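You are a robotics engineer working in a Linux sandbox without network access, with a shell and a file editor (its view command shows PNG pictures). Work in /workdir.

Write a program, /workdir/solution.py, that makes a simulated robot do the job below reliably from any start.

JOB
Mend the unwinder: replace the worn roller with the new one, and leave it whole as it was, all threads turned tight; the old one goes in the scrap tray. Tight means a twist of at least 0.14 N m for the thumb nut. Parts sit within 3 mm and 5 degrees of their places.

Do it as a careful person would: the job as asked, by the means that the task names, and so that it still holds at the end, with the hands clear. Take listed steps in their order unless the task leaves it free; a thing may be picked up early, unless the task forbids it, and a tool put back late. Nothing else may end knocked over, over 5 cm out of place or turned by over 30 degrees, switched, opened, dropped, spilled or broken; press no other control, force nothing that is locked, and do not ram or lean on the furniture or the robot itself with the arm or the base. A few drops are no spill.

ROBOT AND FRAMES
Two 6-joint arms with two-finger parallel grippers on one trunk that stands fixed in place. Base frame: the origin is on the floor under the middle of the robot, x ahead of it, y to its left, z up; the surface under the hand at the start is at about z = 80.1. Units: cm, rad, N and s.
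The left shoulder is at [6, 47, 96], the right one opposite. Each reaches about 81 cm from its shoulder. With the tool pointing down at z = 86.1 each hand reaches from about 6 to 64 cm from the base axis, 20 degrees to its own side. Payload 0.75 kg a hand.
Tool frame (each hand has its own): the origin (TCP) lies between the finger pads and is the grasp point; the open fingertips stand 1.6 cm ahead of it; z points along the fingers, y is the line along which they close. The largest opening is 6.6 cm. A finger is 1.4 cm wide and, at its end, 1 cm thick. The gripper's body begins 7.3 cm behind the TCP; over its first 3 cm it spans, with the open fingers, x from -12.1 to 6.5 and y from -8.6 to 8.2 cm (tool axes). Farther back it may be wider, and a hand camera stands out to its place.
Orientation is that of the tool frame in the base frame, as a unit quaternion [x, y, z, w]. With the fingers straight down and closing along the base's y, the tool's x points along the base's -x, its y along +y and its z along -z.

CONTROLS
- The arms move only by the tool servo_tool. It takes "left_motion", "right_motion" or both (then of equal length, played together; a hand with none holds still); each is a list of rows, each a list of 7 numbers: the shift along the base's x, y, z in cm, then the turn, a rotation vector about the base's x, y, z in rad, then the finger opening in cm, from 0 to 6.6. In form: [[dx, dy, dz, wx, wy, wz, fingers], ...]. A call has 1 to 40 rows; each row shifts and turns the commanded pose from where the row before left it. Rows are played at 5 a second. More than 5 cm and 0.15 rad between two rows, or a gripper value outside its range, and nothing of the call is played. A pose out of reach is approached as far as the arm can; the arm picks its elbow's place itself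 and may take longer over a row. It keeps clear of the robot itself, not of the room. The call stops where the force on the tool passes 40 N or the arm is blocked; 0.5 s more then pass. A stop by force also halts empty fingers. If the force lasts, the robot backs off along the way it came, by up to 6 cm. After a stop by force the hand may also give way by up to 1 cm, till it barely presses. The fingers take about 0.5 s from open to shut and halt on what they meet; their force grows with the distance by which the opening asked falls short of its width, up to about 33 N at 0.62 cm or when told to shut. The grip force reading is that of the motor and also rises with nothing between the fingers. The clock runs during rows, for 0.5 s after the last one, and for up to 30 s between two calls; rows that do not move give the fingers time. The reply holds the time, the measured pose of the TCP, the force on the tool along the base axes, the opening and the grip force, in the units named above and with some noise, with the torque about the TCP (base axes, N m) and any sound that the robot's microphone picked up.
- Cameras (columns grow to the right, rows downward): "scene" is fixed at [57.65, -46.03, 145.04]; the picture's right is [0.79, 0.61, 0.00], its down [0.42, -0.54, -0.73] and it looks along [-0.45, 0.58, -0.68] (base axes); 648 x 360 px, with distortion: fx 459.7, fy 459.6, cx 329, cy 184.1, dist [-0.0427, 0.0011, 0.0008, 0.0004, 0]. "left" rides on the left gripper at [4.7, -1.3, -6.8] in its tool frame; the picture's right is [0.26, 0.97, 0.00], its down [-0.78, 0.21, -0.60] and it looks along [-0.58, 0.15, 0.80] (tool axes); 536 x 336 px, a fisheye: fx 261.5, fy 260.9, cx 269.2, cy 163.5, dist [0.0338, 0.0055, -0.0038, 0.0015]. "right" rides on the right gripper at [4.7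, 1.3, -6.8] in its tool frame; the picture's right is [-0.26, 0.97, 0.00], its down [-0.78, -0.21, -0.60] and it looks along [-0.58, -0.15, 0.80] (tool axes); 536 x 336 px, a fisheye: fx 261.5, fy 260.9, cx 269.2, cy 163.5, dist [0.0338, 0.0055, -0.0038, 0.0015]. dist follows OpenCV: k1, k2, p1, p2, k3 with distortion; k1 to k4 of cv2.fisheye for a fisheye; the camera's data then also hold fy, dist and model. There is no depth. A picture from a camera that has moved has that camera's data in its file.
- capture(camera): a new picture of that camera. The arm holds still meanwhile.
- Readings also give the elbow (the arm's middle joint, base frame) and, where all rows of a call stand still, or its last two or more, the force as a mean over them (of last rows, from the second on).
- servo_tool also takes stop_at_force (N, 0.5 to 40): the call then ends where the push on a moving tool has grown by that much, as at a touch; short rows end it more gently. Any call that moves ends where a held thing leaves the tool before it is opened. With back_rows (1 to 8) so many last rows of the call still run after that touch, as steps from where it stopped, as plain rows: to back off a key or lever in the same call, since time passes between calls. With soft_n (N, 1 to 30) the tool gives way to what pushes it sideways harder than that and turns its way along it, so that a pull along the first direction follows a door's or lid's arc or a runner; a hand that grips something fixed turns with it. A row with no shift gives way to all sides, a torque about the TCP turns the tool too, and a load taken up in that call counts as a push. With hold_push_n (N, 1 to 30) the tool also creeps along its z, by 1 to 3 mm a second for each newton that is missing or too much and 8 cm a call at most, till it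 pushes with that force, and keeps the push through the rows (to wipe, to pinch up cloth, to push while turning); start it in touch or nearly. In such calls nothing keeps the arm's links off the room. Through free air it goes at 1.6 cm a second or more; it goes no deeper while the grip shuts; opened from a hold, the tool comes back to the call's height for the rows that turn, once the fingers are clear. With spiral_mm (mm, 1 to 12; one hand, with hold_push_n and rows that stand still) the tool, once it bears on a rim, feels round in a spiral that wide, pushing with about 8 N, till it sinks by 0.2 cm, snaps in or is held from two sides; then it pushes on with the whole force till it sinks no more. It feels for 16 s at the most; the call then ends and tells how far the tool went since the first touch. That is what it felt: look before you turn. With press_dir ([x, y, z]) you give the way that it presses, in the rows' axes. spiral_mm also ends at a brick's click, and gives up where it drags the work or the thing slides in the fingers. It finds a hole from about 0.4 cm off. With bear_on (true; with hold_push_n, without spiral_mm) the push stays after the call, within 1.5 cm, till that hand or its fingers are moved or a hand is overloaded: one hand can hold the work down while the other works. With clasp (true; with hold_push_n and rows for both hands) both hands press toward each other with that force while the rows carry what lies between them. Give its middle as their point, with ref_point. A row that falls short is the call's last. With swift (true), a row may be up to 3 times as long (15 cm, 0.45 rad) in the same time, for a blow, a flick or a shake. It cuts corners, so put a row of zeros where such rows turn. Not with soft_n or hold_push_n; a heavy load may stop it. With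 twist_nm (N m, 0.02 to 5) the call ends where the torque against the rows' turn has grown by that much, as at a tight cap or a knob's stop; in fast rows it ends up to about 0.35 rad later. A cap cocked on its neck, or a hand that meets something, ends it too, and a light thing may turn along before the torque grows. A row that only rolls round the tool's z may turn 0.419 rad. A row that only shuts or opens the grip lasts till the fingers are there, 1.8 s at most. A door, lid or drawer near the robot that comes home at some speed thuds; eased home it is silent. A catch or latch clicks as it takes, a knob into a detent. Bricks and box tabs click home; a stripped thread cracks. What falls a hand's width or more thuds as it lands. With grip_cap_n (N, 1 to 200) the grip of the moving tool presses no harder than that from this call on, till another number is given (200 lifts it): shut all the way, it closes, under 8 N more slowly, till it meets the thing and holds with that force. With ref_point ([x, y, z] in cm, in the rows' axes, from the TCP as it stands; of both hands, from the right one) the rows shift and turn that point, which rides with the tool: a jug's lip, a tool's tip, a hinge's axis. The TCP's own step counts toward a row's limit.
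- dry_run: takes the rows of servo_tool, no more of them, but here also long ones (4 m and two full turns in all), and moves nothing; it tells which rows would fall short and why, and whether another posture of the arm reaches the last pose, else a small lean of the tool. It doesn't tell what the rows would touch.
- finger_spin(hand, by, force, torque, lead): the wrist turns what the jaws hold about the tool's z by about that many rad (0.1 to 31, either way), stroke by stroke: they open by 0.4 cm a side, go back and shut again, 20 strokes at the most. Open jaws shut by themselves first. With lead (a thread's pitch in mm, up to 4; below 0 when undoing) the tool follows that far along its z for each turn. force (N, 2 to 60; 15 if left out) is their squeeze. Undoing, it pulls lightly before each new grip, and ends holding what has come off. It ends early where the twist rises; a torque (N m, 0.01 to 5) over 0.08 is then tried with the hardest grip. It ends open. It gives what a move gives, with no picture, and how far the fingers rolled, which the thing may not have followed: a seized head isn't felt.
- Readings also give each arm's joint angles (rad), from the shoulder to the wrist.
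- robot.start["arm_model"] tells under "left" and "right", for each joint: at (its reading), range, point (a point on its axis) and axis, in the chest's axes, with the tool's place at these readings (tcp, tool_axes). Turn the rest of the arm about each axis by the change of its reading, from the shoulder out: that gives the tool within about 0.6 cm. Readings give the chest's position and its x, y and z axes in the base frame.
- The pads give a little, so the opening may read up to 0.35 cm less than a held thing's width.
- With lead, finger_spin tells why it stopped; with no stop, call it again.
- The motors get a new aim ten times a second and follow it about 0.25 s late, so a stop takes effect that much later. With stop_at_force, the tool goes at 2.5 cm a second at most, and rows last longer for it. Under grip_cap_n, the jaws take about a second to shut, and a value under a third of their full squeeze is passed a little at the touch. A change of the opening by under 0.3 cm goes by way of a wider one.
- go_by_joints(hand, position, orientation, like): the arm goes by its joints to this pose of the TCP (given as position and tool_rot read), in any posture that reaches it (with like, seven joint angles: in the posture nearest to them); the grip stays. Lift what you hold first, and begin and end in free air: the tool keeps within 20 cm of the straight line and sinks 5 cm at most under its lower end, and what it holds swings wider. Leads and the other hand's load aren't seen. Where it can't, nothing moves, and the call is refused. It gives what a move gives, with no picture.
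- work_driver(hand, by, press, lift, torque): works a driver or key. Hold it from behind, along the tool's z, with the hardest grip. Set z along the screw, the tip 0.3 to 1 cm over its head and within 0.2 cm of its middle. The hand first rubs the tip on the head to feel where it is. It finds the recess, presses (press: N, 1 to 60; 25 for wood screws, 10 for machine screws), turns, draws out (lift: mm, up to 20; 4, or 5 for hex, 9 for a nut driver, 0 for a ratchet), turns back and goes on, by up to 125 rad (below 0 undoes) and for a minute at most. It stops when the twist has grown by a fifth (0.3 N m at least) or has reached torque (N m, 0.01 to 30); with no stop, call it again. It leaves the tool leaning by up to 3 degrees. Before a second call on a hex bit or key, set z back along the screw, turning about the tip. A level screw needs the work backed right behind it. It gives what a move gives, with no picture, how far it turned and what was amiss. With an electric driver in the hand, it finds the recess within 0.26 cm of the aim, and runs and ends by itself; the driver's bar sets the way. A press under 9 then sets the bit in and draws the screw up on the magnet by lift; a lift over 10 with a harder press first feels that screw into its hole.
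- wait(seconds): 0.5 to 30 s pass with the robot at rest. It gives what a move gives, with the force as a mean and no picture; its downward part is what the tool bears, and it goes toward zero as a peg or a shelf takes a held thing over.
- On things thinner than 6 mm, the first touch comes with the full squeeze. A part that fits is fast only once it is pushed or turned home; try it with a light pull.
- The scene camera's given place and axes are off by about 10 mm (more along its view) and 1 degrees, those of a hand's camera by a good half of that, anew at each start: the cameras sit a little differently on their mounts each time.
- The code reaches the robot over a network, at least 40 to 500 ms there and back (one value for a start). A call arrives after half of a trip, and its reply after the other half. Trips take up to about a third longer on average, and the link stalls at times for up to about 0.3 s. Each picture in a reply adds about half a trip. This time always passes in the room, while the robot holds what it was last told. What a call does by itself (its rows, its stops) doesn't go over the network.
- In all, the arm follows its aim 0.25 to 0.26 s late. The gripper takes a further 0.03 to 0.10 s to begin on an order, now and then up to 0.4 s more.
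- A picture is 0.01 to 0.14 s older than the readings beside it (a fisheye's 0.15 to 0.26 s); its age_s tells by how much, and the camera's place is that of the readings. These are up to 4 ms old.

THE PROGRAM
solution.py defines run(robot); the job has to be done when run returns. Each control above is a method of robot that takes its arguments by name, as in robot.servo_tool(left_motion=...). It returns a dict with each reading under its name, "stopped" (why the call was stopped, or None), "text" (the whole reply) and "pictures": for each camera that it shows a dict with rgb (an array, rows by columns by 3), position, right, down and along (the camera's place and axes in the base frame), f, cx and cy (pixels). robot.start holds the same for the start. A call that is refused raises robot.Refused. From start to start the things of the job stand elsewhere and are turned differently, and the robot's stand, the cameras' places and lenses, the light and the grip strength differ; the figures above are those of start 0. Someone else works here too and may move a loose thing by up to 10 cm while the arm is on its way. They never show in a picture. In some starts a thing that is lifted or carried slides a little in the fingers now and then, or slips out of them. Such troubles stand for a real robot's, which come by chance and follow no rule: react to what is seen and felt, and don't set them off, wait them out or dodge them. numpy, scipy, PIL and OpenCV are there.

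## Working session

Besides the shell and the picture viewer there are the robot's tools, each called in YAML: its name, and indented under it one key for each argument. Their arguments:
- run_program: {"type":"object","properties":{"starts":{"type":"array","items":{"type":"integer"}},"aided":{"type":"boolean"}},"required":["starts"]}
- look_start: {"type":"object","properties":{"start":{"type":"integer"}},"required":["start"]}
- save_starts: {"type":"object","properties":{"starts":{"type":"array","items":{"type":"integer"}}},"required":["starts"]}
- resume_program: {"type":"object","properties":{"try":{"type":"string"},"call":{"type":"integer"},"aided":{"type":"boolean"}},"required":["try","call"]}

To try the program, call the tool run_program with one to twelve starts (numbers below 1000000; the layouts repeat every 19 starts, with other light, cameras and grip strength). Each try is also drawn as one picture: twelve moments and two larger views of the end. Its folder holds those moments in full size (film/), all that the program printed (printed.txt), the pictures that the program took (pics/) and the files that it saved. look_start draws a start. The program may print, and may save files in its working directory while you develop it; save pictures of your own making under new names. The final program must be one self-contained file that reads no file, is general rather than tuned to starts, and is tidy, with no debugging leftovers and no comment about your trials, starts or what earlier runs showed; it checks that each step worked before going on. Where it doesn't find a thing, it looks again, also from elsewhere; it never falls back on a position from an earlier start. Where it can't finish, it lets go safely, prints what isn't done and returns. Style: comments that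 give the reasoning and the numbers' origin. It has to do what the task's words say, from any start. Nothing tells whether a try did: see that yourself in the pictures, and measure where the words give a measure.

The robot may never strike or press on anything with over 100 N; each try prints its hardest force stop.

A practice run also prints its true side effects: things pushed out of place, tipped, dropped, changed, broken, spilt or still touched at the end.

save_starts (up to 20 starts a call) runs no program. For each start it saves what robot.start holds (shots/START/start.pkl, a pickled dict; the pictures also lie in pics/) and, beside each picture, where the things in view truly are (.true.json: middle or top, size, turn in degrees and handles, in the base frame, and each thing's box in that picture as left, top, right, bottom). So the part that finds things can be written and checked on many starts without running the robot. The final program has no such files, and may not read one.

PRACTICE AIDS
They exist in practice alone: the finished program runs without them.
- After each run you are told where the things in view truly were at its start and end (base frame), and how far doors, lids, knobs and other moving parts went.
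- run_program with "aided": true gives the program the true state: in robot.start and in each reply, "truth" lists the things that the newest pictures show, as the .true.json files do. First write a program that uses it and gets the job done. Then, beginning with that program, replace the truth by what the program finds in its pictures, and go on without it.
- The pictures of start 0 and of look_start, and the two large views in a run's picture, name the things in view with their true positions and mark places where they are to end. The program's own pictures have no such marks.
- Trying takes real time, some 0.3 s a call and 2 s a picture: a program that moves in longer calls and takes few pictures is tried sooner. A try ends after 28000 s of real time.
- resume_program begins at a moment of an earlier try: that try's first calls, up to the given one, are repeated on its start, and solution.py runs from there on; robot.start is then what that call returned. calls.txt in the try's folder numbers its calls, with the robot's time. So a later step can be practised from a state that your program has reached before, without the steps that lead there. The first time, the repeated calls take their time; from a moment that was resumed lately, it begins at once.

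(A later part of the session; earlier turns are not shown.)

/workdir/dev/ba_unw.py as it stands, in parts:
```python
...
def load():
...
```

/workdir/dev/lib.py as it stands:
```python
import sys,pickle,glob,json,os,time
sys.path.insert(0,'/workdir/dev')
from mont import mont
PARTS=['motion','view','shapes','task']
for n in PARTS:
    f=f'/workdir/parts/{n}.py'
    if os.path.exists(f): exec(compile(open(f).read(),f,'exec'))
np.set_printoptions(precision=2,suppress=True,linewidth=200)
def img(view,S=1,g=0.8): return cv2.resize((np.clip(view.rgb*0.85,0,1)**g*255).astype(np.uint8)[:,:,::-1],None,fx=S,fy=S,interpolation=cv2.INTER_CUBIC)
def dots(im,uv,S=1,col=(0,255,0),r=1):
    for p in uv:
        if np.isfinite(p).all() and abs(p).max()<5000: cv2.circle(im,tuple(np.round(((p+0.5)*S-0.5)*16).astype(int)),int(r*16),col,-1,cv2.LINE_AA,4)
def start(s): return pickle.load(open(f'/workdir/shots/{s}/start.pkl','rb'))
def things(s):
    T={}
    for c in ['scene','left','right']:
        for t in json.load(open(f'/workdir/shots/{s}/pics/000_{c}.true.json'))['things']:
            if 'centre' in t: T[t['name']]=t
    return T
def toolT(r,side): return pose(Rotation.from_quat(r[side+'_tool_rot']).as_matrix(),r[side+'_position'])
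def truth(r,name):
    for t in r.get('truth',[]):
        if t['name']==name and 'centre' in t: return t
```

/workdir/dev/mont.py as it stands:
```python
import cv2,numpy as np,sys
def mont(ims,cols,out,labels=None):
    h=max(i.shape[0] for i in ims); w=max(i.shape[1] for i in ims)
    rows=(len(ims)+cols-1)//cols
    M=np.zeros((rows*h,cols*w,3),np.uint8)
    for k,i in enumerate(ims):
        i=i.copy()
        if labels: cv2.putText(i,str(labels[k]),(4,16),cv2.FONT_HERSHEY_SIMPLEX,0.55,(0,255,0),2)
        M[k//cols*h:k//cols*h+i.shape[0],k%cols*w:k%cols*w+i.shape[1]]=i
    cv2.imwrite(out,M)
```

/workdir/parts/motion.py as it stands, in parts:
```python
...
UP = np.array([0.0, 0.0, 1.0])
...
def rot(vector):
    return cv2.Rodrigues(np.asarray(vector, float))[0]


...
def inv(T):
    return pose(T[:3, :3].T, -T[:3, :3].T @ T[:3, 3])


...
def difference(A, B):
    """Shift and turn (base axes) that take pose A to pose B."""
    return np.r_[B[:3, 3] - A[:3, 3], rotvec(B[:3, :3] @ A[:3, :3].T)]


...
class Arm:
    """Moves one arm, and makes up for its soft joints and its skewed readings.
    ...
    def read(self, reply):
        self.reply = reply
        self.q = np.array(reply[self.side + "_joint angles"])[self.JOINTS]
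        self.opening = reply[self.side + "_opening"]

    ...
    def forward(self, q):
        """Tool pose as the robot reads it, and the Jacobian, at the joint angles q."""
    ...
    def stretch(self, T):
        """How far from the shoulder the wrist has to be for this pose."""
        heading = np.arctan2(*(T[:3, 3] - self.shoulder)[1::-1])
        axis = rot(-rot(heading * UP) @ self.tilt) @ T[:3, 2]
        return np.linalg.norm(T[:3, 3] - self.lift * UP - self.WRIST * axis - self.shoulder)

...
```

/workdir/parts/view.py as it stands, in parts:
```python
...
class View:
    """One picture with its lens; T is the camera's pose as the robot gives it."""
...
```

View /workdir/view/a.png

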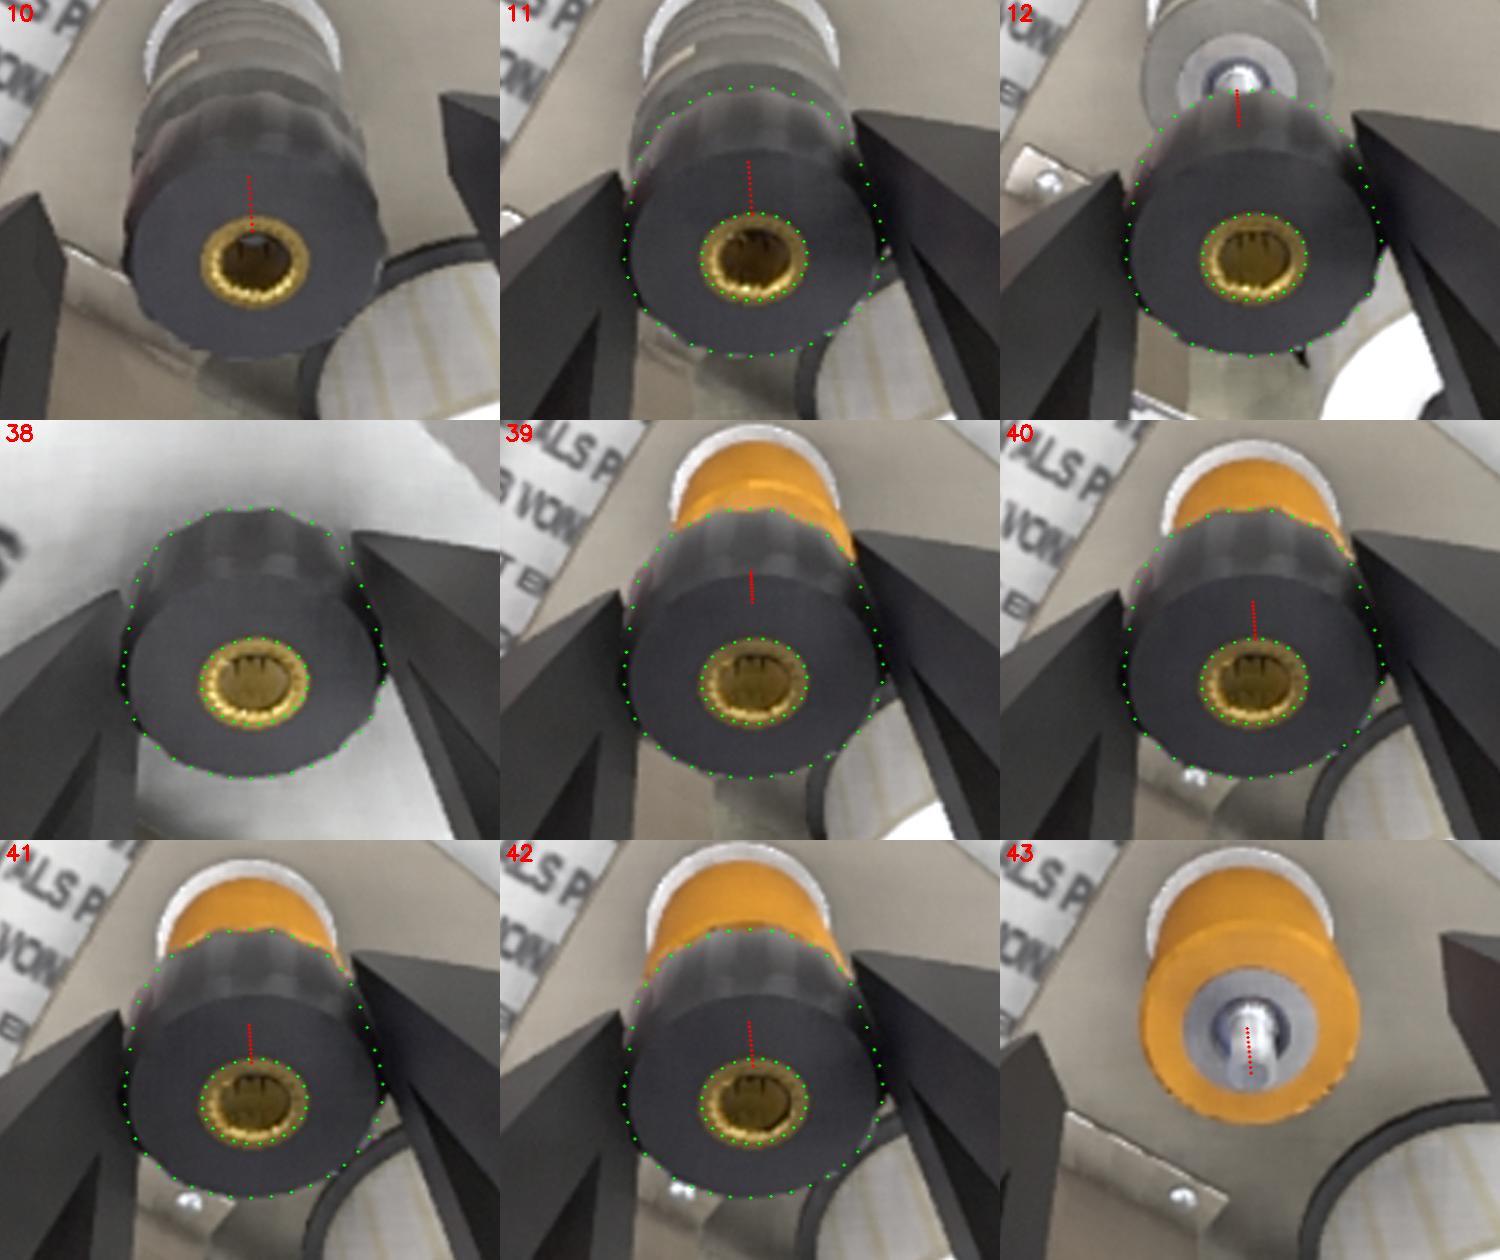

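```bash
cd /workdir; export OMP_NUM_THREADS=1; cat > /tmp/a.py <<'E'
exec(open('/workdir/dev/lib.py').read())
class R: pass
for run,s in (('013_start1',1),('013_start9',9)):
    D=pickle.load(open(f'runs/{run}/drives.pkl','rb'))
    r=R(); r.start=start(s); A={k:Arm(r,k) for k in ('left','right')}
    print(run)
    for i,(side,q0,path,q1,held,st) in enumerate(D):
        a=A[side]; g=path[-1]
        d=difference(a.forward(q0)[0],a.forward(g)[0]); e=difference(a.forward(g)[0],a.forward(q1)[0])
        h=rot(-a.hand*0*UP)
        print(i,side[0],len(path),int(held),'want',np.degrees(g-q0)[:5].clip(-9,9),'err',np.degrees(q1-g)[:5],'| d',d[:3].clip(-9,9),'e',e[:3])
E
python3 /tmp/a.py | awk 'NR>40 && NR<112'
```

```text
39 r 2 1 want [-0.04  0.11  1.88 -0.05 -2.47] err [ 0.04  0.35  0.82  0.05 -0.51] | d [ 0.14  0.09 -1.09] e [-0.14 -0.1  -0.75]
40 r 4 1 want [ 0.    0.36 -2.1  -0.14  1.74] err [ 0.   -0.13  0.9   0.14 -0.65] | d [0.14 0.1  0.75] e [-0.1  -0.05 -0.34]
41 r 2 1 want [ 0.    0.25 -1.13 -0.14  0.87] err [ 0.   -0.25  0.95  0.14 -0.47] | d [0.1  0.05 0.34] e [-0.15 -0.11 -0.25]
42 r 1 1 want [ 0.    0.51 -1.41 -0.14  0.9 ] err [ 0.    0.01  0.61  0.03 -0.62] | d [0.15 0.11 0.25] e [-0.02 -0.01 -0.33]
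43 r 2 1 want [ 0.   -0.01 -0.61 -0.03  0.62] err [ 0.    0.01  0.21  0.03 -0.22] | d [0.02 0.01 0.33] e [-0.01  0.   -0.12]
44 r 1 1 want [ 0.    0.    0.   -0.18 -0.19] err [ 0.    0.    0.29  0.18 -0.33] | d [ 0.09  0.01 -0.01] e [-0.05  0.04 -0.15]
45 r 2 1 want [ 0.   -0.06 -0.42 -0.18  0.47] err [ 0.   -0.06  0.01  0.18 -0.24] | d [ 0.05 -0.04  0.27] e [0.   0.1  0.04]
46 r 1 1 want [ 0.    0.    0.   -0.18  0.24] err [ 0.    0.    0.34  0.18 -0.24] | d [-0.  -0.1  0. ] e [-0.08  0.   -0.18]
47 r 1 1 want [ 0.    0.    0.   -0.18 -0.12] err [ 0.   -0.11  0.69  0.18 -0.68] | d [ 0.08 -0.   -0.  ] e [-0.06  0.03 -0.25]
48 r 2 1 want [ 0.   -0.02 -0.7  -0.18  0.72] err [ 0.   -0.5   0.47  0.01 -0.21] | d [ 0.06 -0.03  0.38] e [-0.04 -0.05  0.23]
49 r 1 1 want [ 0.    0.25 -0.02 -0.01 -0.22] err [ 0.   -0.02  0.14  0.01 -0.12] | d [ 0.04  0.05 -0.23] e [-0.01 -0.   -0.05]
50 r 3 1 want [ 0.    0.1   0.78  0.   -0.87] err [ 0.   -0.1   0.42  0.11 -0.33] | d [ 0.  -0.  -0.5] e [-0.06 -0.01 -0.13]
51 r 3 1 want [ 0.    0.12  0.73  0.   -0.85] err [ 0.   -0.01  0.59  0.06 -0.64] | d [ 0.  -0.  -0.5] e [-0.02  0.   -0.3 ]
52 r 3 1 want [ 0.    0.16  0.67  0.   -0.82] err [ 0.   -0.1   0.31 -0.   -0.26] | d [ 0.  -0.  -0.5] e [-0.01 -0.02 -0.06]
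53 r 3 1 want [ 0.    0.18  0.63  0.   -0.81] err [ 0.   -0.18  0.46  0.11 -0.8 ] | d [ 0.  -0.  -0.5] e [ 0.04  0.11 -0.07]
54 r 3 1 want [ 0.    0.2   0.59  0.   -0.79] err [-0.11 -0.2   0.84  0.11 -0.81] | d [ 0.  -0.  -0.5] e [ 0.02 -0.08 -0.24]
55 r 3 1 want [ 0.    0.23  0.54  0.   -0.77] err [ 0.    0.11  0.26  0.11 -0.43] | d [ 0.  -0.  -0.5] e [-0.02  0.04 -0.24]
56 r 3 1 want [ 0.    0.25  0.5   0.   -0.75] err [ 0.   -0.08  0.19  0.05 -0.22] | d [ 0.  -0.  -0.5] e [-0.01  0.02 -0.02]
57 r 3 1 want [ 0.    0.27  0.47  0.   -0.74] err [ 0.   -0.27  0.62 -0.   -0.58] | d [ 0.  -0.  -0.5] e [-0.02 -0.03 -0.06]
58 r 3 1 want [ 0.    0.29  0.44  0.   -0.73] err [ 0.   -0.29  0.88 -0.   -1.05] | d [ 0.  -0.  -0.5] e [ 0.    0.   -0.18]
59 r 3 1 want [ 0.    0.31  0.4   0.   -0.71] err [ 0.   -0.6   0.8  -0.06 -0.84] | d [ 0.  -0.  -0.5] e [0.03 0.   0.16]
60 r 3 1 want [ 0.    0.32  0.38  0.   -0.7 ] err [ 0.   -0.84  0.48  0.05 -0.27] | d [ 0.  -0.  -0.5] e [-0.    0.03  0.55]
61 r 3 1 want [ 0.    0.33  0.37  0.   -0.7 ] err [-0.11 -0.5   0.03 -0.    0.19] | d [ 0.  -0.  -0.5] e [ 0.1  -0.05  0.46]
62 r 1 1 want [0. 0. 0. 0. 0.] err [0.11 0.   0.   0.   0.11] | d [0. 0. 0.] e [-0.11  0.04  0.  ]
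63 r 12 0 want [-0.   -3.28 -8.24 -0.06  9.  ] err [ 0.   -0.44  0.68  0.   -0.46] | d [-0.   -0.    7.36] e [-0.05 -0.06  0.06]
64 r 6 0 want [ 7.73 -0.15 -0.61 -0.82  3.99] err [ 0.    0.04  0.38  0.08 -0.15] | d [-6.38  2.97  0.48] e [-0.08 -0.06 -0.23]
65 r 12 0 want [ 0.03  3.19  8.56 -0.06 -9.  ] err [ 0.03  0.25  0.37  0.06 -0.42] | d [ 0.03  0.05 -7.43] e [-0.08 -0.05 -0.42]
66 r 5 0 want [-0.06  2.74  1.18 -0.04 -4.13] err [ 0.06 -0.16  0.02  0.15  0.24] | d [ 0.18  0.16 -3.18] e [-0.12  0.01  0.15]
67 r 1 0 want [ 0.    0.    0.   -0.32 -0.15] err [ 0.11 -0.11  0.17  0.21 -0.14] | d [ 0.12 -0.01 -0.  ] e [-0.16  0.08  0.02]
68 r 1 0 want [ 0.    0.17  0.01 -0.52 -0.18] err [ 0.   -0.17  0.1   0.47  0.07] | d [ 0.16 -0.08 -0.17] e [-0.15  0.05  0.11]
69 r 1 0 want [ 0.    0.    0.   -0.47 -0.11] err [ 0.   -0.29  0.57  0.47 -0.47] | d [ 0.15 -0.05 -0.  ] e [-0.17  0.02 -0.01]
70 r 1 0 want [ 0.    0.    0.   -0.46 -0.2 ] err [ 0.   -0.29  0.63  0.46 -0.43] | d [ 0.17 -0.02 -0.  ] e [-0.19 -0.02 -0.04]
71 r 1 0 want [ 0.    0.    0.   -0.46 -0.33] err [ 0.11 -0.11  0.17  0.46  0.05] | d [ 0.19  0.02 -0.01] e [-0.26  0.06  0.03]
72 r 1 0 want [ 0.    0.    0.   -0.78 -0.23] err [ 0.   -0.17  0.23  0.55 -0.05] | d [ 0.26 -0.06 -0.  ] e [-0.19  0.04  0.05]
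73 r 1 0 want [ 0.    0.    0.   -0.55 -0.18] err [ 0.11 -0.11  0.29  0.38 -0.16] | d [ 0.19 -0.04 -0.  ] e [-0.23  0.06 -0.03]
74 r 1 0 want [ 0.   0.   0.  -0.7 -0.2] err [ 0.   -0.11  0.17  0.7  -0.09] | d [ 0.23 -0.06 -0.  ] e [-0.22  0.09  0.02]
75 r 1 0 want [-0.34  1.59 -2.81  0.42  2.78] err [-0.01 -0.28  0.34  0.44 -0.09] | d [ 0.21  0.03 -0.1 ] e [-0.16  0.    0.09]
76 r 1 0 want [ 0.    0.    0.   -0.41 -0.23] err [ 0.11 -0.29  0.52  0.23 -0.34] | d [ 0.16 -0.   -0.01] e [-0.2   0.02  0.02]
77 r 1 0 want [ 0.    0.    0.   -0.55 -0.24] err [ 0.   -0.34  0.57  0.44 -0.44] | d [ 0.2  -0.02 -0.01] e [-0.16  0.02  0.04]
78 r 1 0 want [ 0.    0.    0.   -0.43 -0.19] err [ 0.11 -0.06  0.29  0.32 -0.16] | d [ 0.16 -0.02 -0.  ] e [-0.23  0.04 -0.08]
79 r 1 0 want [ 0.    0.    0.   -0.64 -0.24] err [ 0.   -0.4   0.63  0.58 -0.44] | d [ 0.22 -0.04 -0.01] e [-0.21  0.03  0.07]
80 r 1 0 want [ 0.    0.    0.   -0.58 -0.24] err [ 0.   -0.23  0.57  0.47 -0.33] | d [ 0.21 -0.03 -0.  ] e [-0.2  -0.04 -0.06]
81 r 1 0 want [ 0.    0.    0.   -0.47 -0.39] err [ 0.   -0.17  0.23  0.47  0.05] | d [ 0.2   0.04 -0.  ] e [-0.18 -0.01  0.05]
82 r 1 0 want [ 0.    0.    0.   -0.47 -0.28] err [ 0.   -0.23  0.4   0.47 -0.06] | d [ 0.18  0.01 -0.  ] e [-0.2  -0.04  0.02]
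83 r 1 0 want [ 0.    0.    0.   -0.47 -0.4 ] err [ 0.   -0.52  0.86  0.47 -0.75] | d [ 0.2   0.04 -0.  ] e [-0.17  0.01  0.06]
84 r 14 1 want [-0.   -5.7  -7.43 -0.04  9.  ] err [-0.11 -0.26  0.61  0.16 -0.46] | d [-0. -0.  9.] e [ 0.01 -0.09 -0.07]
85 r 6 1 want [-7.74  9.   -9.    0.07  9.  ] err [-0.05 -0.59  1.42  0.21 -0.7 ] | d [ 6.55 -3.18  0.19] e [-0.14 -0.14 -0.15]
86 r 4 1 want [ 0.    0.68  0.21  0.27 -0.89] err [ 0.   -0.28  0.59  0.13 -0.09] | d [ 0.03  0.19 -0.78] e [-0.13 -0.09 -0.02]
87 r 1 1 want [ 0.    0.    0.   -0.12 -0.44] err [ 0.   -0.11  1.03  0.12 -0.77] | d [ 0.13  0.09 -0.02] e [-0.1  -0.05 -0.42]
88 r 2 1 want [ 0.    0.32 -1.49 -0.12  1.17] err [ 0.   -0.32  1.15  0.12 -0.77] | d [0.1  0.06 0.46] e [-0.11 -0.06 -0.28]
89 r 2 1 want [ 0.    0.39 -1.28 -0.12  0.89] err [-0.11 -0.28  0.19  0.24 -0.03] | d [0.11 0.06 0.28] e [ 0.   -0.04  0.17]
90 r 1 1 want [ 0.    0.13  0.08  0.07 -0.21] err [ 0.   -0.24  1.81  0.1  -1.16] | d [-0.    0.04 -0.17] e [-0.18 -0.16 -0.68]
91 r 3 1 want [ 0.    0.75 -2.74 -0.1   1.98] err [-0.06 -0.35  1.36  0.1  -0.95] | d [0.18 0.16 0.68] e [-0.06 -0.11 -0.36]
92 r 2 1 want [ 0.    0.42 -1.49  0.06  1.06] err [ 0.   -0.42  1.32  0.17 -0.78] | d [0.06 0.11 0.36] e [-0.15 -0.09 -0.26]
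93 r 2 1 want [ 0.    0.58 -1.6  -0.17  1.02] err [ 0.   -0.46  1.37 -0.06 -0.73] | d [0.15 0.09 0.26] e [-0.1  -0.16 -0.25]
94 r 1 1 want [ 0.    0.91 -2.17  0.18  1.25] err [ 0.   -0.34  0.96  0.22 -0.68] | d [0.11 0.23 0.23] e [-0.1  -0.01 -0.17]
95 r 1 1 want [ 0.    0.27 -0.84 -0.21  0.57] err [ 0.   -0.15  0.44  0.16 -0.23] | d [0.1  0.01 0.17] e [-0.08 -0.01 -0.07]
96 r 1 1 want [ 0.    0.    0.   -0.16 -0.17] err [ 0.   -0.11  1.03  0.16 -0.75] | d [ 0.08  0.01 -0.01] e [-0.11 -0.04 -0.42]
97 r 2 1 want [ 0.    0.34 -1.6  -0.16  1.26] err [ 0.   -0.34  1.89  0.16 -1.14] | d [0.11 0.04 0.5 ] e [-0.2  -0.16 -0.62]
98 r 3 1 want [ 0.    0.89 -2.89 -0.15  2.  ] err [ 0.   -0.66  1.8   0.15 -1.02] | d [0.2  0.16 0.62] e [-0.18 -0.13 -0.28]
99 r 2 1 want [ 0.    0.83 -2.1  -0.15  1.28] err [ 0.   -0.77  1.59  0.04 -0.88] | d [0.18 0.13 0.28] e [-0.12 -0.13 -0.07]
100 r 1 1 want [ 0.    0.    0.   -0.04 -0.49] err [ 0.   -0.06  0.69  0.04 -0.43] | d [ 0.12  0.12 -0.03] e [-0.07 -0.06 -0.29]
101 r 2 1 want [ 0.    0.35 -1.4  -0.04  1.05] err [ 0.   -0.35  1.51  0.04 -1.05] | d [0.07 0.07 0.39] e [-0.1  -0.1  -0.44]
102 r 3 1 want [ 0.    0.07  0.82 -0.   -0.89] err [-0.11 -0.88  1.19  0.12 -0.89] | d [-0.   0.  -0.5] e [ 0.03 -0.06  0.22]
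103 r 3 1 want [ 0.    0.11  0.76 -0.   -0.86] err [ 0.   -1.14  1.13  0.06 -1.03] | d [ 0.   0.  -0.5] e [0.02 0.06 0.48]
104 r 3 1 want [ 0.    0.13  0.72 -0.   -0.84] err [ 0.   -0.99  1.    0.12 -0.88] | d [ 0.   0.  -0.5] e [-0.01  0.05  0.41]
105 r 1 1 want [0. 0. 0. 0. 0.] err [ 0.   -0.11  0.17  0.   -0.11] | d [0. 0. 0.] e [-0.01 -0.01  0.02]
106 r 2 0 want [ 0.38 -2.38  5.88 -1.14 -6.77] err [-0.1  -0.72  1.34 -0.06 -0.62] | d [ 0.18  0.16 -0.85] e [-0.07 -0.27 -0.  ]
107 r 1 0 want [ 0.    0.    0.    0.32 -0.73] err [ 0.   -0.11  0.97 -0.04 -0.76] | d [ 0.07  0.27 -0.01] e [-0.08 -0.12 -0.39]
108 r 2 0 want [ 0.    0.21 -1.18  0.04  0.96] err [ 0.   -0.1   0.89  0.08 -0.51] | d [0.08 0.12 0.4 ] e [-0.14 -0.14 -0.36]
109 r 2 0 want [ 0.    0.37 -1.4  -0.08  1.02] err [ 0.   -0.09  0.82  0.08 -0.27] | d [0.14 0.14 0.36] e [-0.17 -0.18 -0.33]
```

```bash
cd /workdir; export OMP_NUM_THREADS=1; cat > /tmp/a.py <<'E'
exec(open('/workdir/dev/lib.py').read())
class R: pass
L=pickle.load(open('runs/013_start1/log.pkl','rb'))
r=R(); r.start=start(1); a=Arm(r,'right')
M=None
for i,e in enumerate(L):
    v=View(e['pic']); m=inv(a.forward(e['q'])[0])@v.T
    if M is None: M=m
    d=difference(M,m); print(i,d[:3],np.degrees(d[3:]),'q',np.degrees(e['q']),'stretch',round(a.stretch(a.forward(e['q'])[0]),1))
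print(json.dumps(r.start['arm_model']['right']))
E
python3 /tmp/a.py; sed -n 160,175p runs/013_start1/calls.txt | cut -c1-300
```

```text
0 [0. 0. 0.] [0. 0. 0.] q [53.57 31.91 60.68  0.   87.72  0.17] stretch 55.0
1 [-0.   -0.    0.03] [-0.01 -0.05  0.04] q [51.8  44.29 47.38  0.52 91.21 -0.52] stretch 57.6
2 [-0.   -0.03 -0.05] [-0.14 -0.02  0.12] q [51.62 45.09 50.99  0.57 87.09 -0.4 ] stretch 57.0
3 [-0.03 -0.01 -0.  ] [-0.07 -0.12  0.09] q [51.62 45.61 53.    0.57 84.22 -0.4 ] stretch 56.6
4 [-0.   -0.01  0.03] [-0.03  0.03  0.1 ] q [51.62 45.38 53.    0.52 84.4  -0.69] stretch 56.6
5 [ 0.   -0.02 -0.08] [-0.06 -0.15 -0.02] q [51.62 45.21 52.71  0.52 84.68 -0.57] stretch 56.7
6 [-0.    0.   -0.02] [ 0.01 -0.05  0.04] q [51.62 44.58 54.2   0.52 83.08 -0.4 ] stretch 56.4
7 [-0.01 -0.01 -0.06] [-0.03 -0.14  0.01] q [51.51 45.49 53.11  0.92 84.51 -0.57] stretch 56.6
8 [-0.    0.02  0.03] [-0.09 -0.02 -0.04] q [51.51 45.32 53.    0.97 84.51 -0.97] stretch 56.6
9 [-0.01  0.02  0.02] [-0.07 -0.03  0.07] q [51.51 45.21 53.4   0.8  84.   -1.32] stretch 56.5
10 [-0.02  0.01 -0.05] [-0.04 -0.09  0.09] q [51.51 45.09 53.29  0.8  84.51 -1.32] stretch 56.6
11 [0.   0.02 0.06] [-0.08  0.04  0.06] q [51.51 44.98 53.29  0.8  84.28 -1.32] stretch 56.6
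12 [ 0.02  0.02 -0.05] [-0.02  0.09 -0.01] q [51.51 44.12 50.19  0.92 87.78 -1.2 ] stretch 57.1
13 [-0.01 -0.03  0.04] [-0.07 -0.02  0.05] q [59.01 42.97 51.8   1.09 90.3  -0.57] stretch 56.8
14 [0.02 0.02 0.05] [-0.07  0.02 -0.06] q [59.01 47.1  59.42  1.09 79.13 -0.57] stretch 55.3
15 [0.02 0.   0.  ] [-0.08 -0.    0.04] q [59.19 48.47 59.7   1.2  77.12 -0.8 ] stretch 55.2
16 [ 0.03 -0.02 -0.06] [-0.07  0.02 -0.01] q [59.19 43.2  50.08  1.32 91.67 -0.57] stretch 57.1
17 [-0.01  0.03 -0.05] [-0.11 -0.08  0.01] q [51.39 44.92 46.58  0.97 91.9  -0.4 ] stretch 57.7
18 [ 0.01  0.04 -0.02] [-0.11 -0.03  0.05] q [51.39 46.93 55.58  0.97 80.79 -0.69] stretch 56.1
19 [ 0.03  0.04 -0.03] [-0.08 -0.03 -0.02] q [51.39 46.93 55.58  1.09 80.67 -0.69] stretch 56.1
20 [ 0.03 -0.   -0.05] [-0.07  0.1   0.03] q [51.39 44.29 47.38  1.2  91.5  -0.69] stretch 57.6
21 [ 0.04 -0.04 -0.05] [-0.03  0.07  0.04] q [40.22 36.9  59.7   1.09 84.4  -0.57] stretch 55.2
22 [ 0.   -0.01  0.05] [-0.05 -0.04  0.  ] q [39.99 40.39 67.78  1.09 72.71 -0.97] stretch 53.4
23 [ 0.02 -0.    0.02] [-0.09 -0.01  0.03] q [40.11 41.42 68.98  1.09 69.61 -0.97] stretch 53.1
24 [-0.01 -0.03  0.  ] [-0.1  -0.07  0.09] q [40.11 36.38 61.99  1.2  81.19 -0.97] stretch 54.7
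25 [-0.01  0.03 -0.  ] [-0.1  -0.11  0.09] q [52.08 25.78 78.32  1.09 78.9  -0.92] stretch 50.5
26 [ 0.03 -0.01  0.03] [-0.02  0.02  0.06] q [50.82 29.11 85.77  1.32 68.41 -1.2 ] stretch 48.2
27 [-0.02  0.   -0.07] [-0.07 -0.13 -0.04] q [50.99 31.8  88.18  1.32 62.51 -1.09] stretch 47.4
28 [0.01 0.02 0.04] [-0.09 -0.07  0.09] q [50.99 31.68 88.41  1.09 62.22 -1.2 ] stretch 47.4
29 [-0.   -0.02 -0.03] [-0.1  -0.01  0.12] q [51.51 44.12 47.38  1.09 91.9  -0.4 ] stretch 57.6
30 [ 0.02  0.03 -0.02] [-0.09 -0.01  0.  ] q [51.51 45.32 47.5   0.97 91.1  -0.52] stretch 57.6
31 [ 0.    0.06 -0.02] [-0.15 -0.07  0.05] q [51.51 44.81 48.3   0.8  90.18 -0.57] stretch 57.4
32 [-0.02 -0.04 -0.02] [-0.1  -0.1   0.06] q [51.39 44.52 60.68  1.38 75.   -0.92] stretch 55.0
33 [-0.   -0.    0.01] [ 0.11 -0.15 -0.07] q [51.28 44.52 61.08  1.78 74.43 -1.09] stretch 54.9
34 [ 0.03  0.03 -0.02] [-0.07 -0.03  0.03] q [51.28 40.79 53.51  1.72 85.49 -0.97] stretch 56.5
35 [ 0. -0.  0.] [-0.05 -0.1   0.06] q [59.01 40.68 53.29  0.97 89.32 -0.69] stretch 56.6
36 [ 0.02  0.05 -0.05] [-0.07 -0.04  0.  ] q [59.07 44.12 62.22  0.97 76.89 -0.69] stretch 54.7
37 [ 0.02 -0.03 -0.03] [-0.02 -0.02 -0.01] q [59.42 45.49 65.78  0.52 70.19 -0.57] stretch 53.8
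38 [0.04 0.03 0.01] [-0.12 -0.   -0.04] q [59.3  44.58 67.49  0.69 68.12 -1.38] stretch 53.4
39 [-0.03 -0.01 -0.01] [-0.17 -0.08  0.03] q [51.39 49.22 41.48  1.09 97.29 -0.69] stretch 58.5
40 [ 0.01 -0.04 -0.06] [-0.14 -0.1   0.06] q [51.22 50.02 42.    1.78 96.6  -0.97] stretch 58.4
41 [ 0.02 -0.06 -0.06] [-0.09 -0.06  0.09] q [51.22 50.82 40.91  2.01 97.17 -0.97] stretch 58.6
42 [-0.   -0.05 -0.03] [-0.08 -0.11  0.13] q [51.11 48.01 46.7   2.29 91.67 -1.09] stretch 57.7
43 [ 0.02 -0.03 -0.06] [-0.08 -0.09  0.14] q [51.11 48.01 46.98  2.29 91.5  -1.09] stretch 57.7
44 [ 0.    0.01 -0.05] [-0.15 -0.14  0.12] q [51.39 46.12 53.    1.38 85.08 -0.92] stretch 56.6
45 [ 0.   -0.04  0.02] [-0.02 -0.01  0.02] q [51.28 46.7  50.48  1.32 87.61 -0.97] stretch 57.1
46 [ 0.01  0.02 -0.03] [-0.08 -0.05 -0.06] q [51.39 45.38 52.83  1.32 85.89 -0.97] stretch 56.6
47 [ 0.01 -0.03 -0.01] [-0.1  -0.06  0.  ] q [51.39 45.61 52.83  1.38 86.12 -0.97] stretch 56.6
{"at": [0.71628, 0.16319, 0.0, 1.47184, 0.00157, 1.51791, 0.71506], "range": [[-3.05433, 3.05433], [-1.81514, 1.22173], [0.0, 0.0], [0.03491, 3.10669], [-3.05433, 3.05433], [-1.8326, 2.19911], [-3.05433, 3.05433]], "point": [[6.0, -47.0, -4.81], [6.0, -47.0, 0.0], [6.0, -47.0, 0.0], [14.11, -39.94, 28.63], [29.16, -26.84, 27.35], [36.69, -20.29, 26.71], [36.59, -20.35, 16.24]], "axis": [[0.0, 0.0, 1.0], [-0.6565, 0.7543, 0.0], [0.0, 0.0, 0.0], [-0.6565, 0.7543, 0.0], [0.7527, 0.6552, -0.0641], [-0.6565, 0.7544, 0.0016], [-0.0096, -0.0062, -0.9999]], "slides": [false, false, false, false, false, false, false], "tcp": [36.51, -20.41, 6.74], "tool_axes": [[-1.0, -0.0003, 0.0088], [-0.0004, 1.0, -0.0062], [-0.0088, -0.0062, -0.9999]]}
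160 348.6 s capture
161 350.7 s servo_tool
162 352.8 s servo_tool
163 354.7 s servo_tool
164 356.6 s servo_tool
165 358.6 s servo_tool
166 360.5 s servo_tool
167 362.5 s servo_tool
168 364.4 s servo_tool
169 366.4 s servo_tool
170 368.0 s servo_tool
171 368.2 s capture
172 373.0 s servo_tool
173 376.0 s servo_tool
174 376.2 s capture
175 379.1 s servo_tool
```

```bash
cd /workdir; export OMP_NUM_THREADS=1; ls runs/010_start0 runs/011_start0 runs/012_start0 runs/012_start2; cat > /tmp/a.py <<'E'
exec(open('/workdir/dev/lib.py').read())
class R: pass
for run,s in (('013_start1',1),('013_start9',9)):
    D=pickle.load(open(f'runs/{run}/drives.pkl','rb'))
    r=R(); r.start=start(s); A={k:Arm(r,k) for k in ('left','right')}
    print(run)
    for i,(side,q0,path,q1,held,st) in enumerate(D):
        if s==1 and 38<i<110: continue
        a=A[side]; g=path[-1]
        e=difference(a.forward(g)[0],a.forward(q1)[0])
        print(i,side[0],len(path),int(held),'want',np.degrees(g-q0)[:5].clip(-9,9).round(1),'err',np.degrees(q1-g)[:5].round(1),'st',round(a.stretch(a.forward(g)[0]),1),'ez',e[2].round(2))
E
python3 /tmp/a.py | sed 's/  */ /g'
```

```text
runs/010_start0:
calls.txt
film
film.png
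log.pkl
out.txt
pics
printed.txt
solution.py

runs/011_start0:
calls.txt
film
film.png
out.txt
pics
printed.txt
solution.py

runs/012_start0:
calls.txt
film
film.png
out.txt
pics
printed.txt
solution.py

runs/012_start2:
calls.txt
film
film.png
out.txt
pics
printed.txt
solution.py
013_start1
0 l 13 0 want [-9. -9. 9. -0. -8.7] err [-1. -1.1 -1.3 1.2 1.5] st 34.1 ez 1.11
1 r 10 0 want [-1.4 -9. 9. -0.1 -3.9] err [-0.8 -0.3 -0.9 0.5 0.8] st 34.1 ez 0.61
2 r 23 0 want [ 9. 9. -9. -0.5 3.5] err [ 0. 0.2 -0.3 0. 0.4] st 55.0 ez -0.02
3 r 5 0 want [-1.6 9. -9. 0.4 3.6] err [-0.1 -0.2 0.3 0.2 -0.1] st 57.7 ez 0.03
4 r 5 0 want [-0.2 0.4 4.4 0.1 -4.8] err [-0. 0.1 0.2 -0.1 0. ] st 56.8 ez -0.17
5 r 1 0 want [ 0. 0.2 -0.7 0.1 0.5] err [ 0. -0.2 -0.2 -0.1 0.3] st 56.9 ez 0.3
6 r 2 0 want [ 0. 0.1 0.4 0.1 -0.5] err [ 0. 0. 0.4 -0.1 -0.2] st 56.9 ez -0.22
7 r 1 0 want [ 0. 0.2 -0.8 0.1 0.6] err [ 0. -0. 0. -0.1 -0. ] st 57.0 ez 0.03
8 r 3 0 want [-0. 0.7 1.8 0.2 -2.5] err [ 0. -0. 0.2 0.1 0.1] st 56.6 ez -0.08
9 r 1 0 want [ 0. 0. 0. -0.1 -0.3] err [ 0. -0.1 0. -0.1 -0.1] st 56.6 ez 0.11
10 r 1 0 want [0. 0. 0. 0.1 0.2] err [ 0. 0. 0. -0.1 -0.1] st 56.6 ez -0.0
11 r 3 0 want [ 0. -0.1 1.3 0.1 -1.2] err [ 0. -0.2 0.2 -0.1 -0.2] st 56.4 ez 0.05
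12 r 1 0 want [-0.1 1.1 -1.2 0.4 1.6] err [ 0.1 0. 0. -0.2 0.2] st 56.6 ez -0.03
13 r 1 0 want [ 0. -0.1 0.6 -0.2 -0.5] err [ 0. 0.1 -0.3 0. 0.1] st 56.5 ez 0.09
14 r 2 0 want [ 0. -0.4 0.1 -0. 0.3] err [ 0. 0.3 -0.2 0. 0.3] st 56.5 ez -0.12
15 r 4 1 want [-0. -0.7 -3.1 -0. 3.9] err [ 0. -0.1 0.1 0.1 -0.4] st 57.1 ez 0.07
16 r 6 1 want [ 7.5 -0.9 1.6 0. 2.9] err [-0. -0.2 -0. 0.1 -0.3] st 56.8 ez 0.19
17 r 12 1 want [ 0. 4.2 7.2 -0.1 -9. ] err [-0. -0.1 0.4 0.1 -0.6] st 55.4 ez -0.11
18 r 8 1 want [ 0. 1.9 0.5 -0.1 -1.9] err [ 0.1 -0.5 -0.2 0.1 0.2] st 55.2 ez 0.53
19 r 1 1 want [0. 0. 0. 0. 0.] err [-0.1 0. 0. 0. -0.3] st 55.2 ez -0.01
20 r 15 0 want [-0. -5. -9. -0. 9.] err [ 0. -0.3 0.3 0.1 -0.4] st 57.2 ez 0.07
21 r 6 0 want [-7.7 1.5 -3.7 -0.4 0.6] err [-0. 0.2 0.2 0. -0.4] st 57.8 ez -0.29
22 r 10 0 want [-0. 2.2 8.6 0.1 -9. ] err [ 0. 0.1 0.3 0.2 -0.3] st 56.2 ez -0.26
23 r 2 0 want [ 0. -0. -0.5 -0.2 0.5] err [ 0. 0. -0.4 0.1 0.1] st 56.2 ez 0.2
24 r 1 0 want [ 0. -0.3 0.9 -0.1 -0.6] err [ 0. -0. 0.1 -0. 0. ] st 56.1 ez -0.02
25 r 11 1 want [-0. -2.4 -9. -0. 9. ] err [ 0. -0.2 0.8 0.1 -0.6] st 57.7 ez -0.22
26 r 9 1 want [-9. -7.3 9. -0.2 -7.1] err [ 0.2 -0.1 0. 0.1 0. ] st 55.3 ez 0.08
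27 r 11 1 want [-0.2 3.6 7.6 -0. -9. ] err [-0.1 -0.1 0.5 0. -0.6] st 53.5 ez -0.16
28 r 8 1 want [ 0.1 1.6 1. -0. -2.5] err [ 0.1 -0.5 0.2 0. -0.2] st 53.1 ez 0.35
29 r 1 1 want [0. 0. 0. 0. 0.] err [ 0. -0.1 0. 0. -0.1] st 53.1 ez 0.05
30 r 13 0 want [-0. -4.6 -7.5 -0.1 9. ] err [ 0. -0.4 0.5 0.2 -0.5] st 54.9 ez 0.14
31 r 9 0 want [ 9. -9. 9. -0.2 -2.1] err [-0. -0.2 0.3 0.1 -0.2] st 50.6 ez 0.03
32 r 10 0 want [-1.3 3.3 7.2 -0. -9. ] err [ 0.1 0.1 0.2 0.2 -0.2] st 48.3 ez -0.16
33 r 5 0 want [ 0.2 3.1 1.6 -0.2 -4.8] err [-0. -0.2 0.5 0.3 -0.5] st 47.7 ez -0.12
34 r 1 0 want [ 0. 0. 0. -0.2 -0.4] err [ 0. 0. 0.2 0.2 -0.5] st 47.5 ez -0.11
35 r 1 0 want [ 0. -0.3 0. -0.2 0.3] err [0. 0. 0.1 0.2 0. ] st 47.5 ez -0.02
36 r 1 0 want [ 0. 0. 0. -0.3 -0.1] err [ 0. -0.1 0.2 0.1 -0.2] st 47.4 ez -0.01
37 r 14 1 want [-0. -7.1 -7.3 -0.1 9. ] err [ 0. -0.1 0.1 -0. -0. ] st 49.7 ez 0.01
38 r 7 1 want [ 0.5 9. -9. 0. 9. ] err [ 0. -0.3 0.6 0.1 -0.3] st 57.7 ez -0.05
110 r 2 0 want [ 0. 0.5 -1.6 -0.1 1.1] err [ 0. -0.4 1.1 -0. -0.4] st 56.7 ez -0.17
111 r 1 0 want [ 0. 0.7 -1.6 0. 0.9] err [ 0. -0.3 1.1 0.3 -0.8] st 56.8 ez -0.29
112 r 2 0 want [ 0. 0.4 -1.2 -0.3 0.9] err [ 0. -0.4 1.2 0.1 -0.8] st 56.8 ez -0.29
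113 r 2 0 want [ 0. 0.5 -1.4 -0.1 1. ] err [ 0. -0.2 1. 0.1 -0.7] st 56.8 ez -0.32
114 r 2 0 want [ 0. 0.3 -1.2 -0.1 0.9] err [ 0. -0.2 1.4 -0. -0.9] st 56.9 ez -0.52
115 r 2 0 want [ 0. 0.5 -1.8 -0.2 1.3] err [ 0. -0.3 1. 0. -0.7] st 56.9 ez -0.19
116 r 1 0 want [ 0. 0.3 -1. -0.1 0.7] err [ 0. -0.3 1.6 0.2 -1.1] st 56.9 ez -0.51
117 r 3 0 want [ 0. 0.6 -2. -0.2 1.5] err [ 0. -0.3 0.8 0.2 -0.4] st 57.0 ez -0.16
118 r 1 0 want [ 0. 0.5 -1.2 -0.2 0.7] err [ 0. -0.3 1.1 0.2 -0.6] st 57.1 ez -0.21
119 r 1 0 want [ 0. 0.5 -1.3 -0.2 0.8] err [ 0. -0.2 1.3 0.2 -0.9] st 57.1 ez -0.43
120 r 2 0 want [ 0. 0.4 -1.5 -0.2 1.1] err [ 0. -0.2 1.2 0.2 -1. ] st 57.1 ez -0.44
121 r 2 0 want [ 0. 0.2 -1.3 -0.2 1.1] err [ 0. -0.2 1.3 0.2 -0.7] st 57.2 ez -0.43
122 r 2 0 want [ 0. 0.6 -2. -0.2 1.4] err [ 0. -0.3 1.3 0.1 -0.9] st 57.3 ez -0.38
123 r 1 0 want [ 0.2 -1.7 3.6 -0.2 -3.4] err [ 0. -0.4 1.1 0.3 -0.8] st 56.4 ez -0.21
124 r 1 0 want [ 0. 0.4 -1.1 -0.3 0.7] err [ 0. -0.3 1. 0.1 -0.6] st 56.4 ez -0.29
125 r 2 0 want [ 0. 0.5 -1.4 -0.1 1. ] err [ 0. -0.2 0.9 -0. -0.4] st 56.5 ez -0.29
126 r 2 0 want [ 0. 0.5 -1.4 0. 1. ] err [ 0. -0.5 1.3 0.1 -0.6] st 56.6 ez -0.22
127 r 1 0 want [ 0. 0.7 -1.8 -0.1 1.1] err [ 0. -0.3 0.6 0.1 -0.3] st 56.7 ez 0.01
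128 r 1 0 want [ 0. 0. 0. -0.1 -0.3] err [ 0. 0. 0.7 0.2 -0.5] st 56.6 ez -0.35
129 r 2 0 want [ 0. 0.2 -1.1 -0.2 0.9] err [ 0. -0.2 1. 0.1 -0.5] st 56.6 ez -0.31
130 r 2 0 want [ 0. 0.6 -1.7 -0.1 1.1] err [ 0. -0.1 0.6 0.1 -0.4] st 56.7 ez -0.27
131 r 2 0 want [ 0. 0.2 -0.9 -0.1 0.7] err [ 0. -0.2 0.9 -0. -0.5] st 56.8 ez -0.26
132 r 2 0 want [ 0. 0. 0.6 -0.1 -0.6] err [ 0. 0.2 0.6 0.1 -0.4] st 56.5 ez -0.47
133 r 2 0 want [ 0. 0.2 -1.3 -0.1 1.1] err [ 0. -0.2 0.8 0.1 -0.4] st 56.7 ez -0.22
134 r 1 0 want [ 0. 0.4 -1.2 -0.1 0.8] err [ 0. -0.4 1.4 0.1 -0.7] st 56.7 ez -0.3
135 r 2 0 want [ 0. 0.7 -1.9 -0.1 1.2] err [ 0. -0.4 1.1 0.1 -0.3] st 56.8 ez -0.13
136 r 1 0 want [ 0. 0. 0. -0.1 -0.8] err [ 0. 0. 0.7 0.1 -0.5] st 56.6 ez -0.35
137 r 3 0 want [ 0. 0.1 -1.2 -0.1 1.1] err [ 0. -0.1 0.8 0.1 -0.5] st 56.7 ez -0.29
138 r 2 0 want [ 0. 0.3 -1.1 -0.1 0.8] err [ 0. -0. 0.5 0.1 -0.3] st 56.8 ez -0.23
139 r 1 0 want [ 0. 0.2 -0.8 -0.1 0.6] err [ 0. -0.2 0.8 0.1 -0.3] st 56.9 ez -0.2
140 r 1 0 want [ 0.2 -1.7 3.2 -0.3 -2.9] err [-0.2 -0.2 1. 0.1 -0.7] st 56.0 ez -0.28
141 r 2 0 want [ 0. 0.3 -1.1 0.5 0.8] err [ 0. -0.1 0.8 0.2 -0.4] st 56.0 ez -0.29
142 r 2 0 want [ 0. 0.4 -1.2 -0.2 0.9] err [ 0. -0.1 0.1 0.2 0. ] st 56.1 ez 0.03
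013_start9
0 l 11 0 want [-9. -9. 9. -0.1 -4.7] err [-1. -0.8 -0.8 0.8 0.9] st 34.1 ez 0.73
1 r 10 0 want [-0.5 -9. 9. 0.1 -2.5] err [-1. -0.6 -0.9 0.9 0.8] st 34.1 ez 0.72
2 l 23 0 want [ 9. 9. -9. -0.8 -0.3] err [ 0. -0. 0.2 -0.1 0. ] st 52.7 ez -0.09
3 l 5 0 want [ 2.6 6.9 -2.9 -0.4 -4.3] err [ 0.2 0.2 -0.1 -0.1 -0.2] st 53.4 ez -0.07
4 l 4 0 want [-0.2 1.6 2.4 0. -3.9] err [-0.2 0.1 0.3 -0. -0.3] st 52.9 ez -0.24
5 l 1 0 want [ 0. -0.1 -0.3 0.4 0.4] err [ 0. 0.1 -0.3 -0.1 -0.1] st 52.9 ez 0.08
6 l 1 0 want [0. 0. 0. 0.1 0.5] err [ 0. -0.1 0.2 -0. -0.1] st 52.9 ez -0.01
7 l 3 0 want [ 0.1 0.6 2. -0.5 -2.9] err [ 0.3 0.2 0.2 -0.3 -0.2] st 52.4 ez -0.23
8 l 1 0 want [ 0. -0. -0.4 -0.4 0.4] err [ 0. -0.5 0.2 -0. -0.1] st 52.4 ez 0.37
9 l 2 0 want [ 0. 0.2 0.4 -0. -0.6] err [ 0. -0. 0.1 0. 0. ] st 52.3 ez -0.01
10 l 1 0 want [ 0. 0. 0. 0. -0.2] err [ 0. 0. -0.1 0.1 -0.3] st 52.2 ez 0.03
11 l 1 0 want [ 0. 0. 0. -0.1 0.4] err [ 0. 0. 0. -0. -0.1] st 52.3 ez 0.0
12 l 2 0 want [ 0. -0. 0.7 -0. -0.7] err [-0.1 0. 0.1 0.1 -0.2] st 52.0 ez -0.04
13 l 2 0 want [ 0. 0.1 0.4 0.1 -0.5] err [-0.1 0.2 -0.2 0.2 0.3] st 51.9 ez -0.04
14 l 1 0 want [ 0.1 1.3 -1.6 -0.1 1.6] err [-0.1 0.5 -0.5 0.1 0.6] st 52.2 ez -0.2
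15 l 3 0 want [ 0. -0.4 -0.8 -0. 1.1] err [ 0. -0.1 -0.2 -0.1 0.2] st 52.4 ez 0.22
16 l 1 0 want [ 0. 0. 0.4 0.1 -0.4] err [ 0. 0.5 -0.1 0.1 0.1] st 52.4 ez -0.38
17 l 2 0 want [ 0. -0.1 -0.6 -0.1 0.7] err [-0.1 -0.1 -0.1 0.1 0.1] st 52.5 ez 0.17
18 l 1 0 want [ 0. 0. 0.2 0. -0.3] err [ 0. 0.4 -0.2 0.1 0.2] st 52.5 ez -0.22
19 l 1 0 want [ 0. -0.1 -0.2 -0.1 0.4] err [ 0. -0. -0.6 -0. 0.6] st 52.6 ez 0.32
20 l 2 0 want [ 0. -0. 0.7 0. -0.7] err [-0.1 -0.1 -0.1 0.2 0.1] st 52.6 ez 0.18
21 l 1 0 want [ 0. 0. 0.3 0.1 -0.3] err [ 0. -0. -0.2 0.1 0.1] st 52.5 ez 0.12
22 l 1 0 want [ 0. 0. 0. -0.1 0.2] err [ 0. 0. 0. -0. 0.2] st 52.6 ez 0.0
23 l 1 0 want [ 0.2 -0.5 1. -0.4 -1.6] err [-0.2 -0. -0.1 0.2 -0.1] st 52.3 ez 0.08
24 l 1 0 want [0. 0. 0. 0.2 0.2] err [ 0. 0. -0.3 -0.2 0.5] st 52.4 ez 0.17
25 l 1 0 want [ 0. 0.2 0.2 0.2 -0.4] err [ 0. 0.2 -0.1 0.2 0.1] st 52.4 ez -0.17
26 l 1 0 want [ 0. -0. -0.3 -0.2 0.3] err [ 0. 0. -0.5 0.2 0.3] st 52.5 ez 0.24
27 l 1 0 want [ 0. -0.2 0.8 -0.2 -0.6] err [ 0. -0.1 -0.1 0.1 0.2] st 52.4 ez 0.17
28 l 1 0 want [ 0. 0.1 0.2 -0.1 -0.3] err [ 0. 0.3 0.1 -0. 0.1] st 52.4 ez -0.33
29 l 2 0 want [ 0. 0. -0.7 0. 0.7] err [ 0. -0.1 0.2 0.2 0. ] st 52.6 ez 0.03
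30 l 1 0 want [ 0. 0. 0. -0.2 -0.2] err [ 0. 0. -0.2 0.2 0.3] st 52.5 ez 0.09
31 l 1 0 want [ 0. 0. 0. -0.2 -0.1] err [-0.1 0. -0.1 0.2 0.1] st 52.6 ez 0.06
32 l 4 1 want [ 0. -1.1 -2.1 0. 3.3] err [-0. 0.2 -0.4 -0. 0.4] st 53.2 ez 0.07
33 l 6 1 want [ 5.9 -9. 9. -0.7 -9. ] err [-0. 0.2 -0.3 -0.1 0.3] st 47.0 ez -0.01
34 l 12 1 want [ 0. 5. 8. -0.1 -9. ] err [ 0.1 0.4 -0.1 -0.2 0.2] st 44.3 ez -0.23
35 l 8 1 want [-0.1 1.9 1.2 0.2 -3.8] err [ 0.1 -0.5 -0.5 0.2 0.4] st 43.9 ez 0.58
36 l 1 1 want [0. 0. 0. 0. 0.] err [ 0. 0. -0.1 0. 0.1] st 44.1 ez 0.05
37 l 15 0 want [-0. -8.9 -6.9 0.1 9. ] err [ 0. -0. -0. 0. 0.1] st 46.5 ez 0.01
38 l 6 0 want [-6.2 9. -9. -0.5 9. ] err [-0. 0.6 -0.5 -0. 0.3] st 53.4 ez -0.27
39 l 10 0 want [-0.1 3.6 6.9 0. -9. ] err [-0.2 0.6 -0.3 0.2 0.2] st 51.8 ez -0.37
40 l 2 0 want [ 0. -0.3 -0.2 0.2 0.5] err [ 0. -0. -0.4 -0. 0.2] st 51.9 ez 0.2
41 l 1 0 want [ 0. -0.2 0.7 0. -0.5] err [ 0. -0.2 0.2 0.2 -0.1] st 51.8 ez 0.11
42 l 1 0 want [ 0. 0. 0. -0.2 -0.1] err [ 0. 0. -0.1 0.2 -0.2] st 51.8 ez 0.06
43 l 1 0 want [ 0. -0.1 0.5 -0.2 -0.4] err [ 0. -0.1 -0. -0.1 -0.1] st 51.7 ez 0.11
44 l 1 0 want [0. 0. 0. 0.1 0.2] err [ 0. 0. 0. -0. -0.2] st 51.7 ez 0.0
45 l 1 0 want [0. 0. 0. 0. 0.2] err [ 0. 0. -0.1 0.1 0.3] st 51.7 ez 0.06
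46 l 1 0 want [ 0. 0.2 -0.1 -0.1 -0.2] err [ 0. 0.4 -0.3 -0. 0. ] st 51.7 ez -0.25
47 l 1 0 want [ 0. -0.3 0.1 0. 0.2] err [ 0. -0.1 -0.1 -0. 0.2] st 51.8 ez 0.16
48 l 1 0 want [ 0.3 0. 0.2 -0.6 -0.3] err [ 0. -0. -0. -0.1 -0.1] st 51.7 ez 0.02
49 l 11 1 want [ 0. -4.1 -6.6 0. 9. ] err [-0.1 -0.1 -0.2 0.2 -0. ] st 53.5 ez 0.21
```

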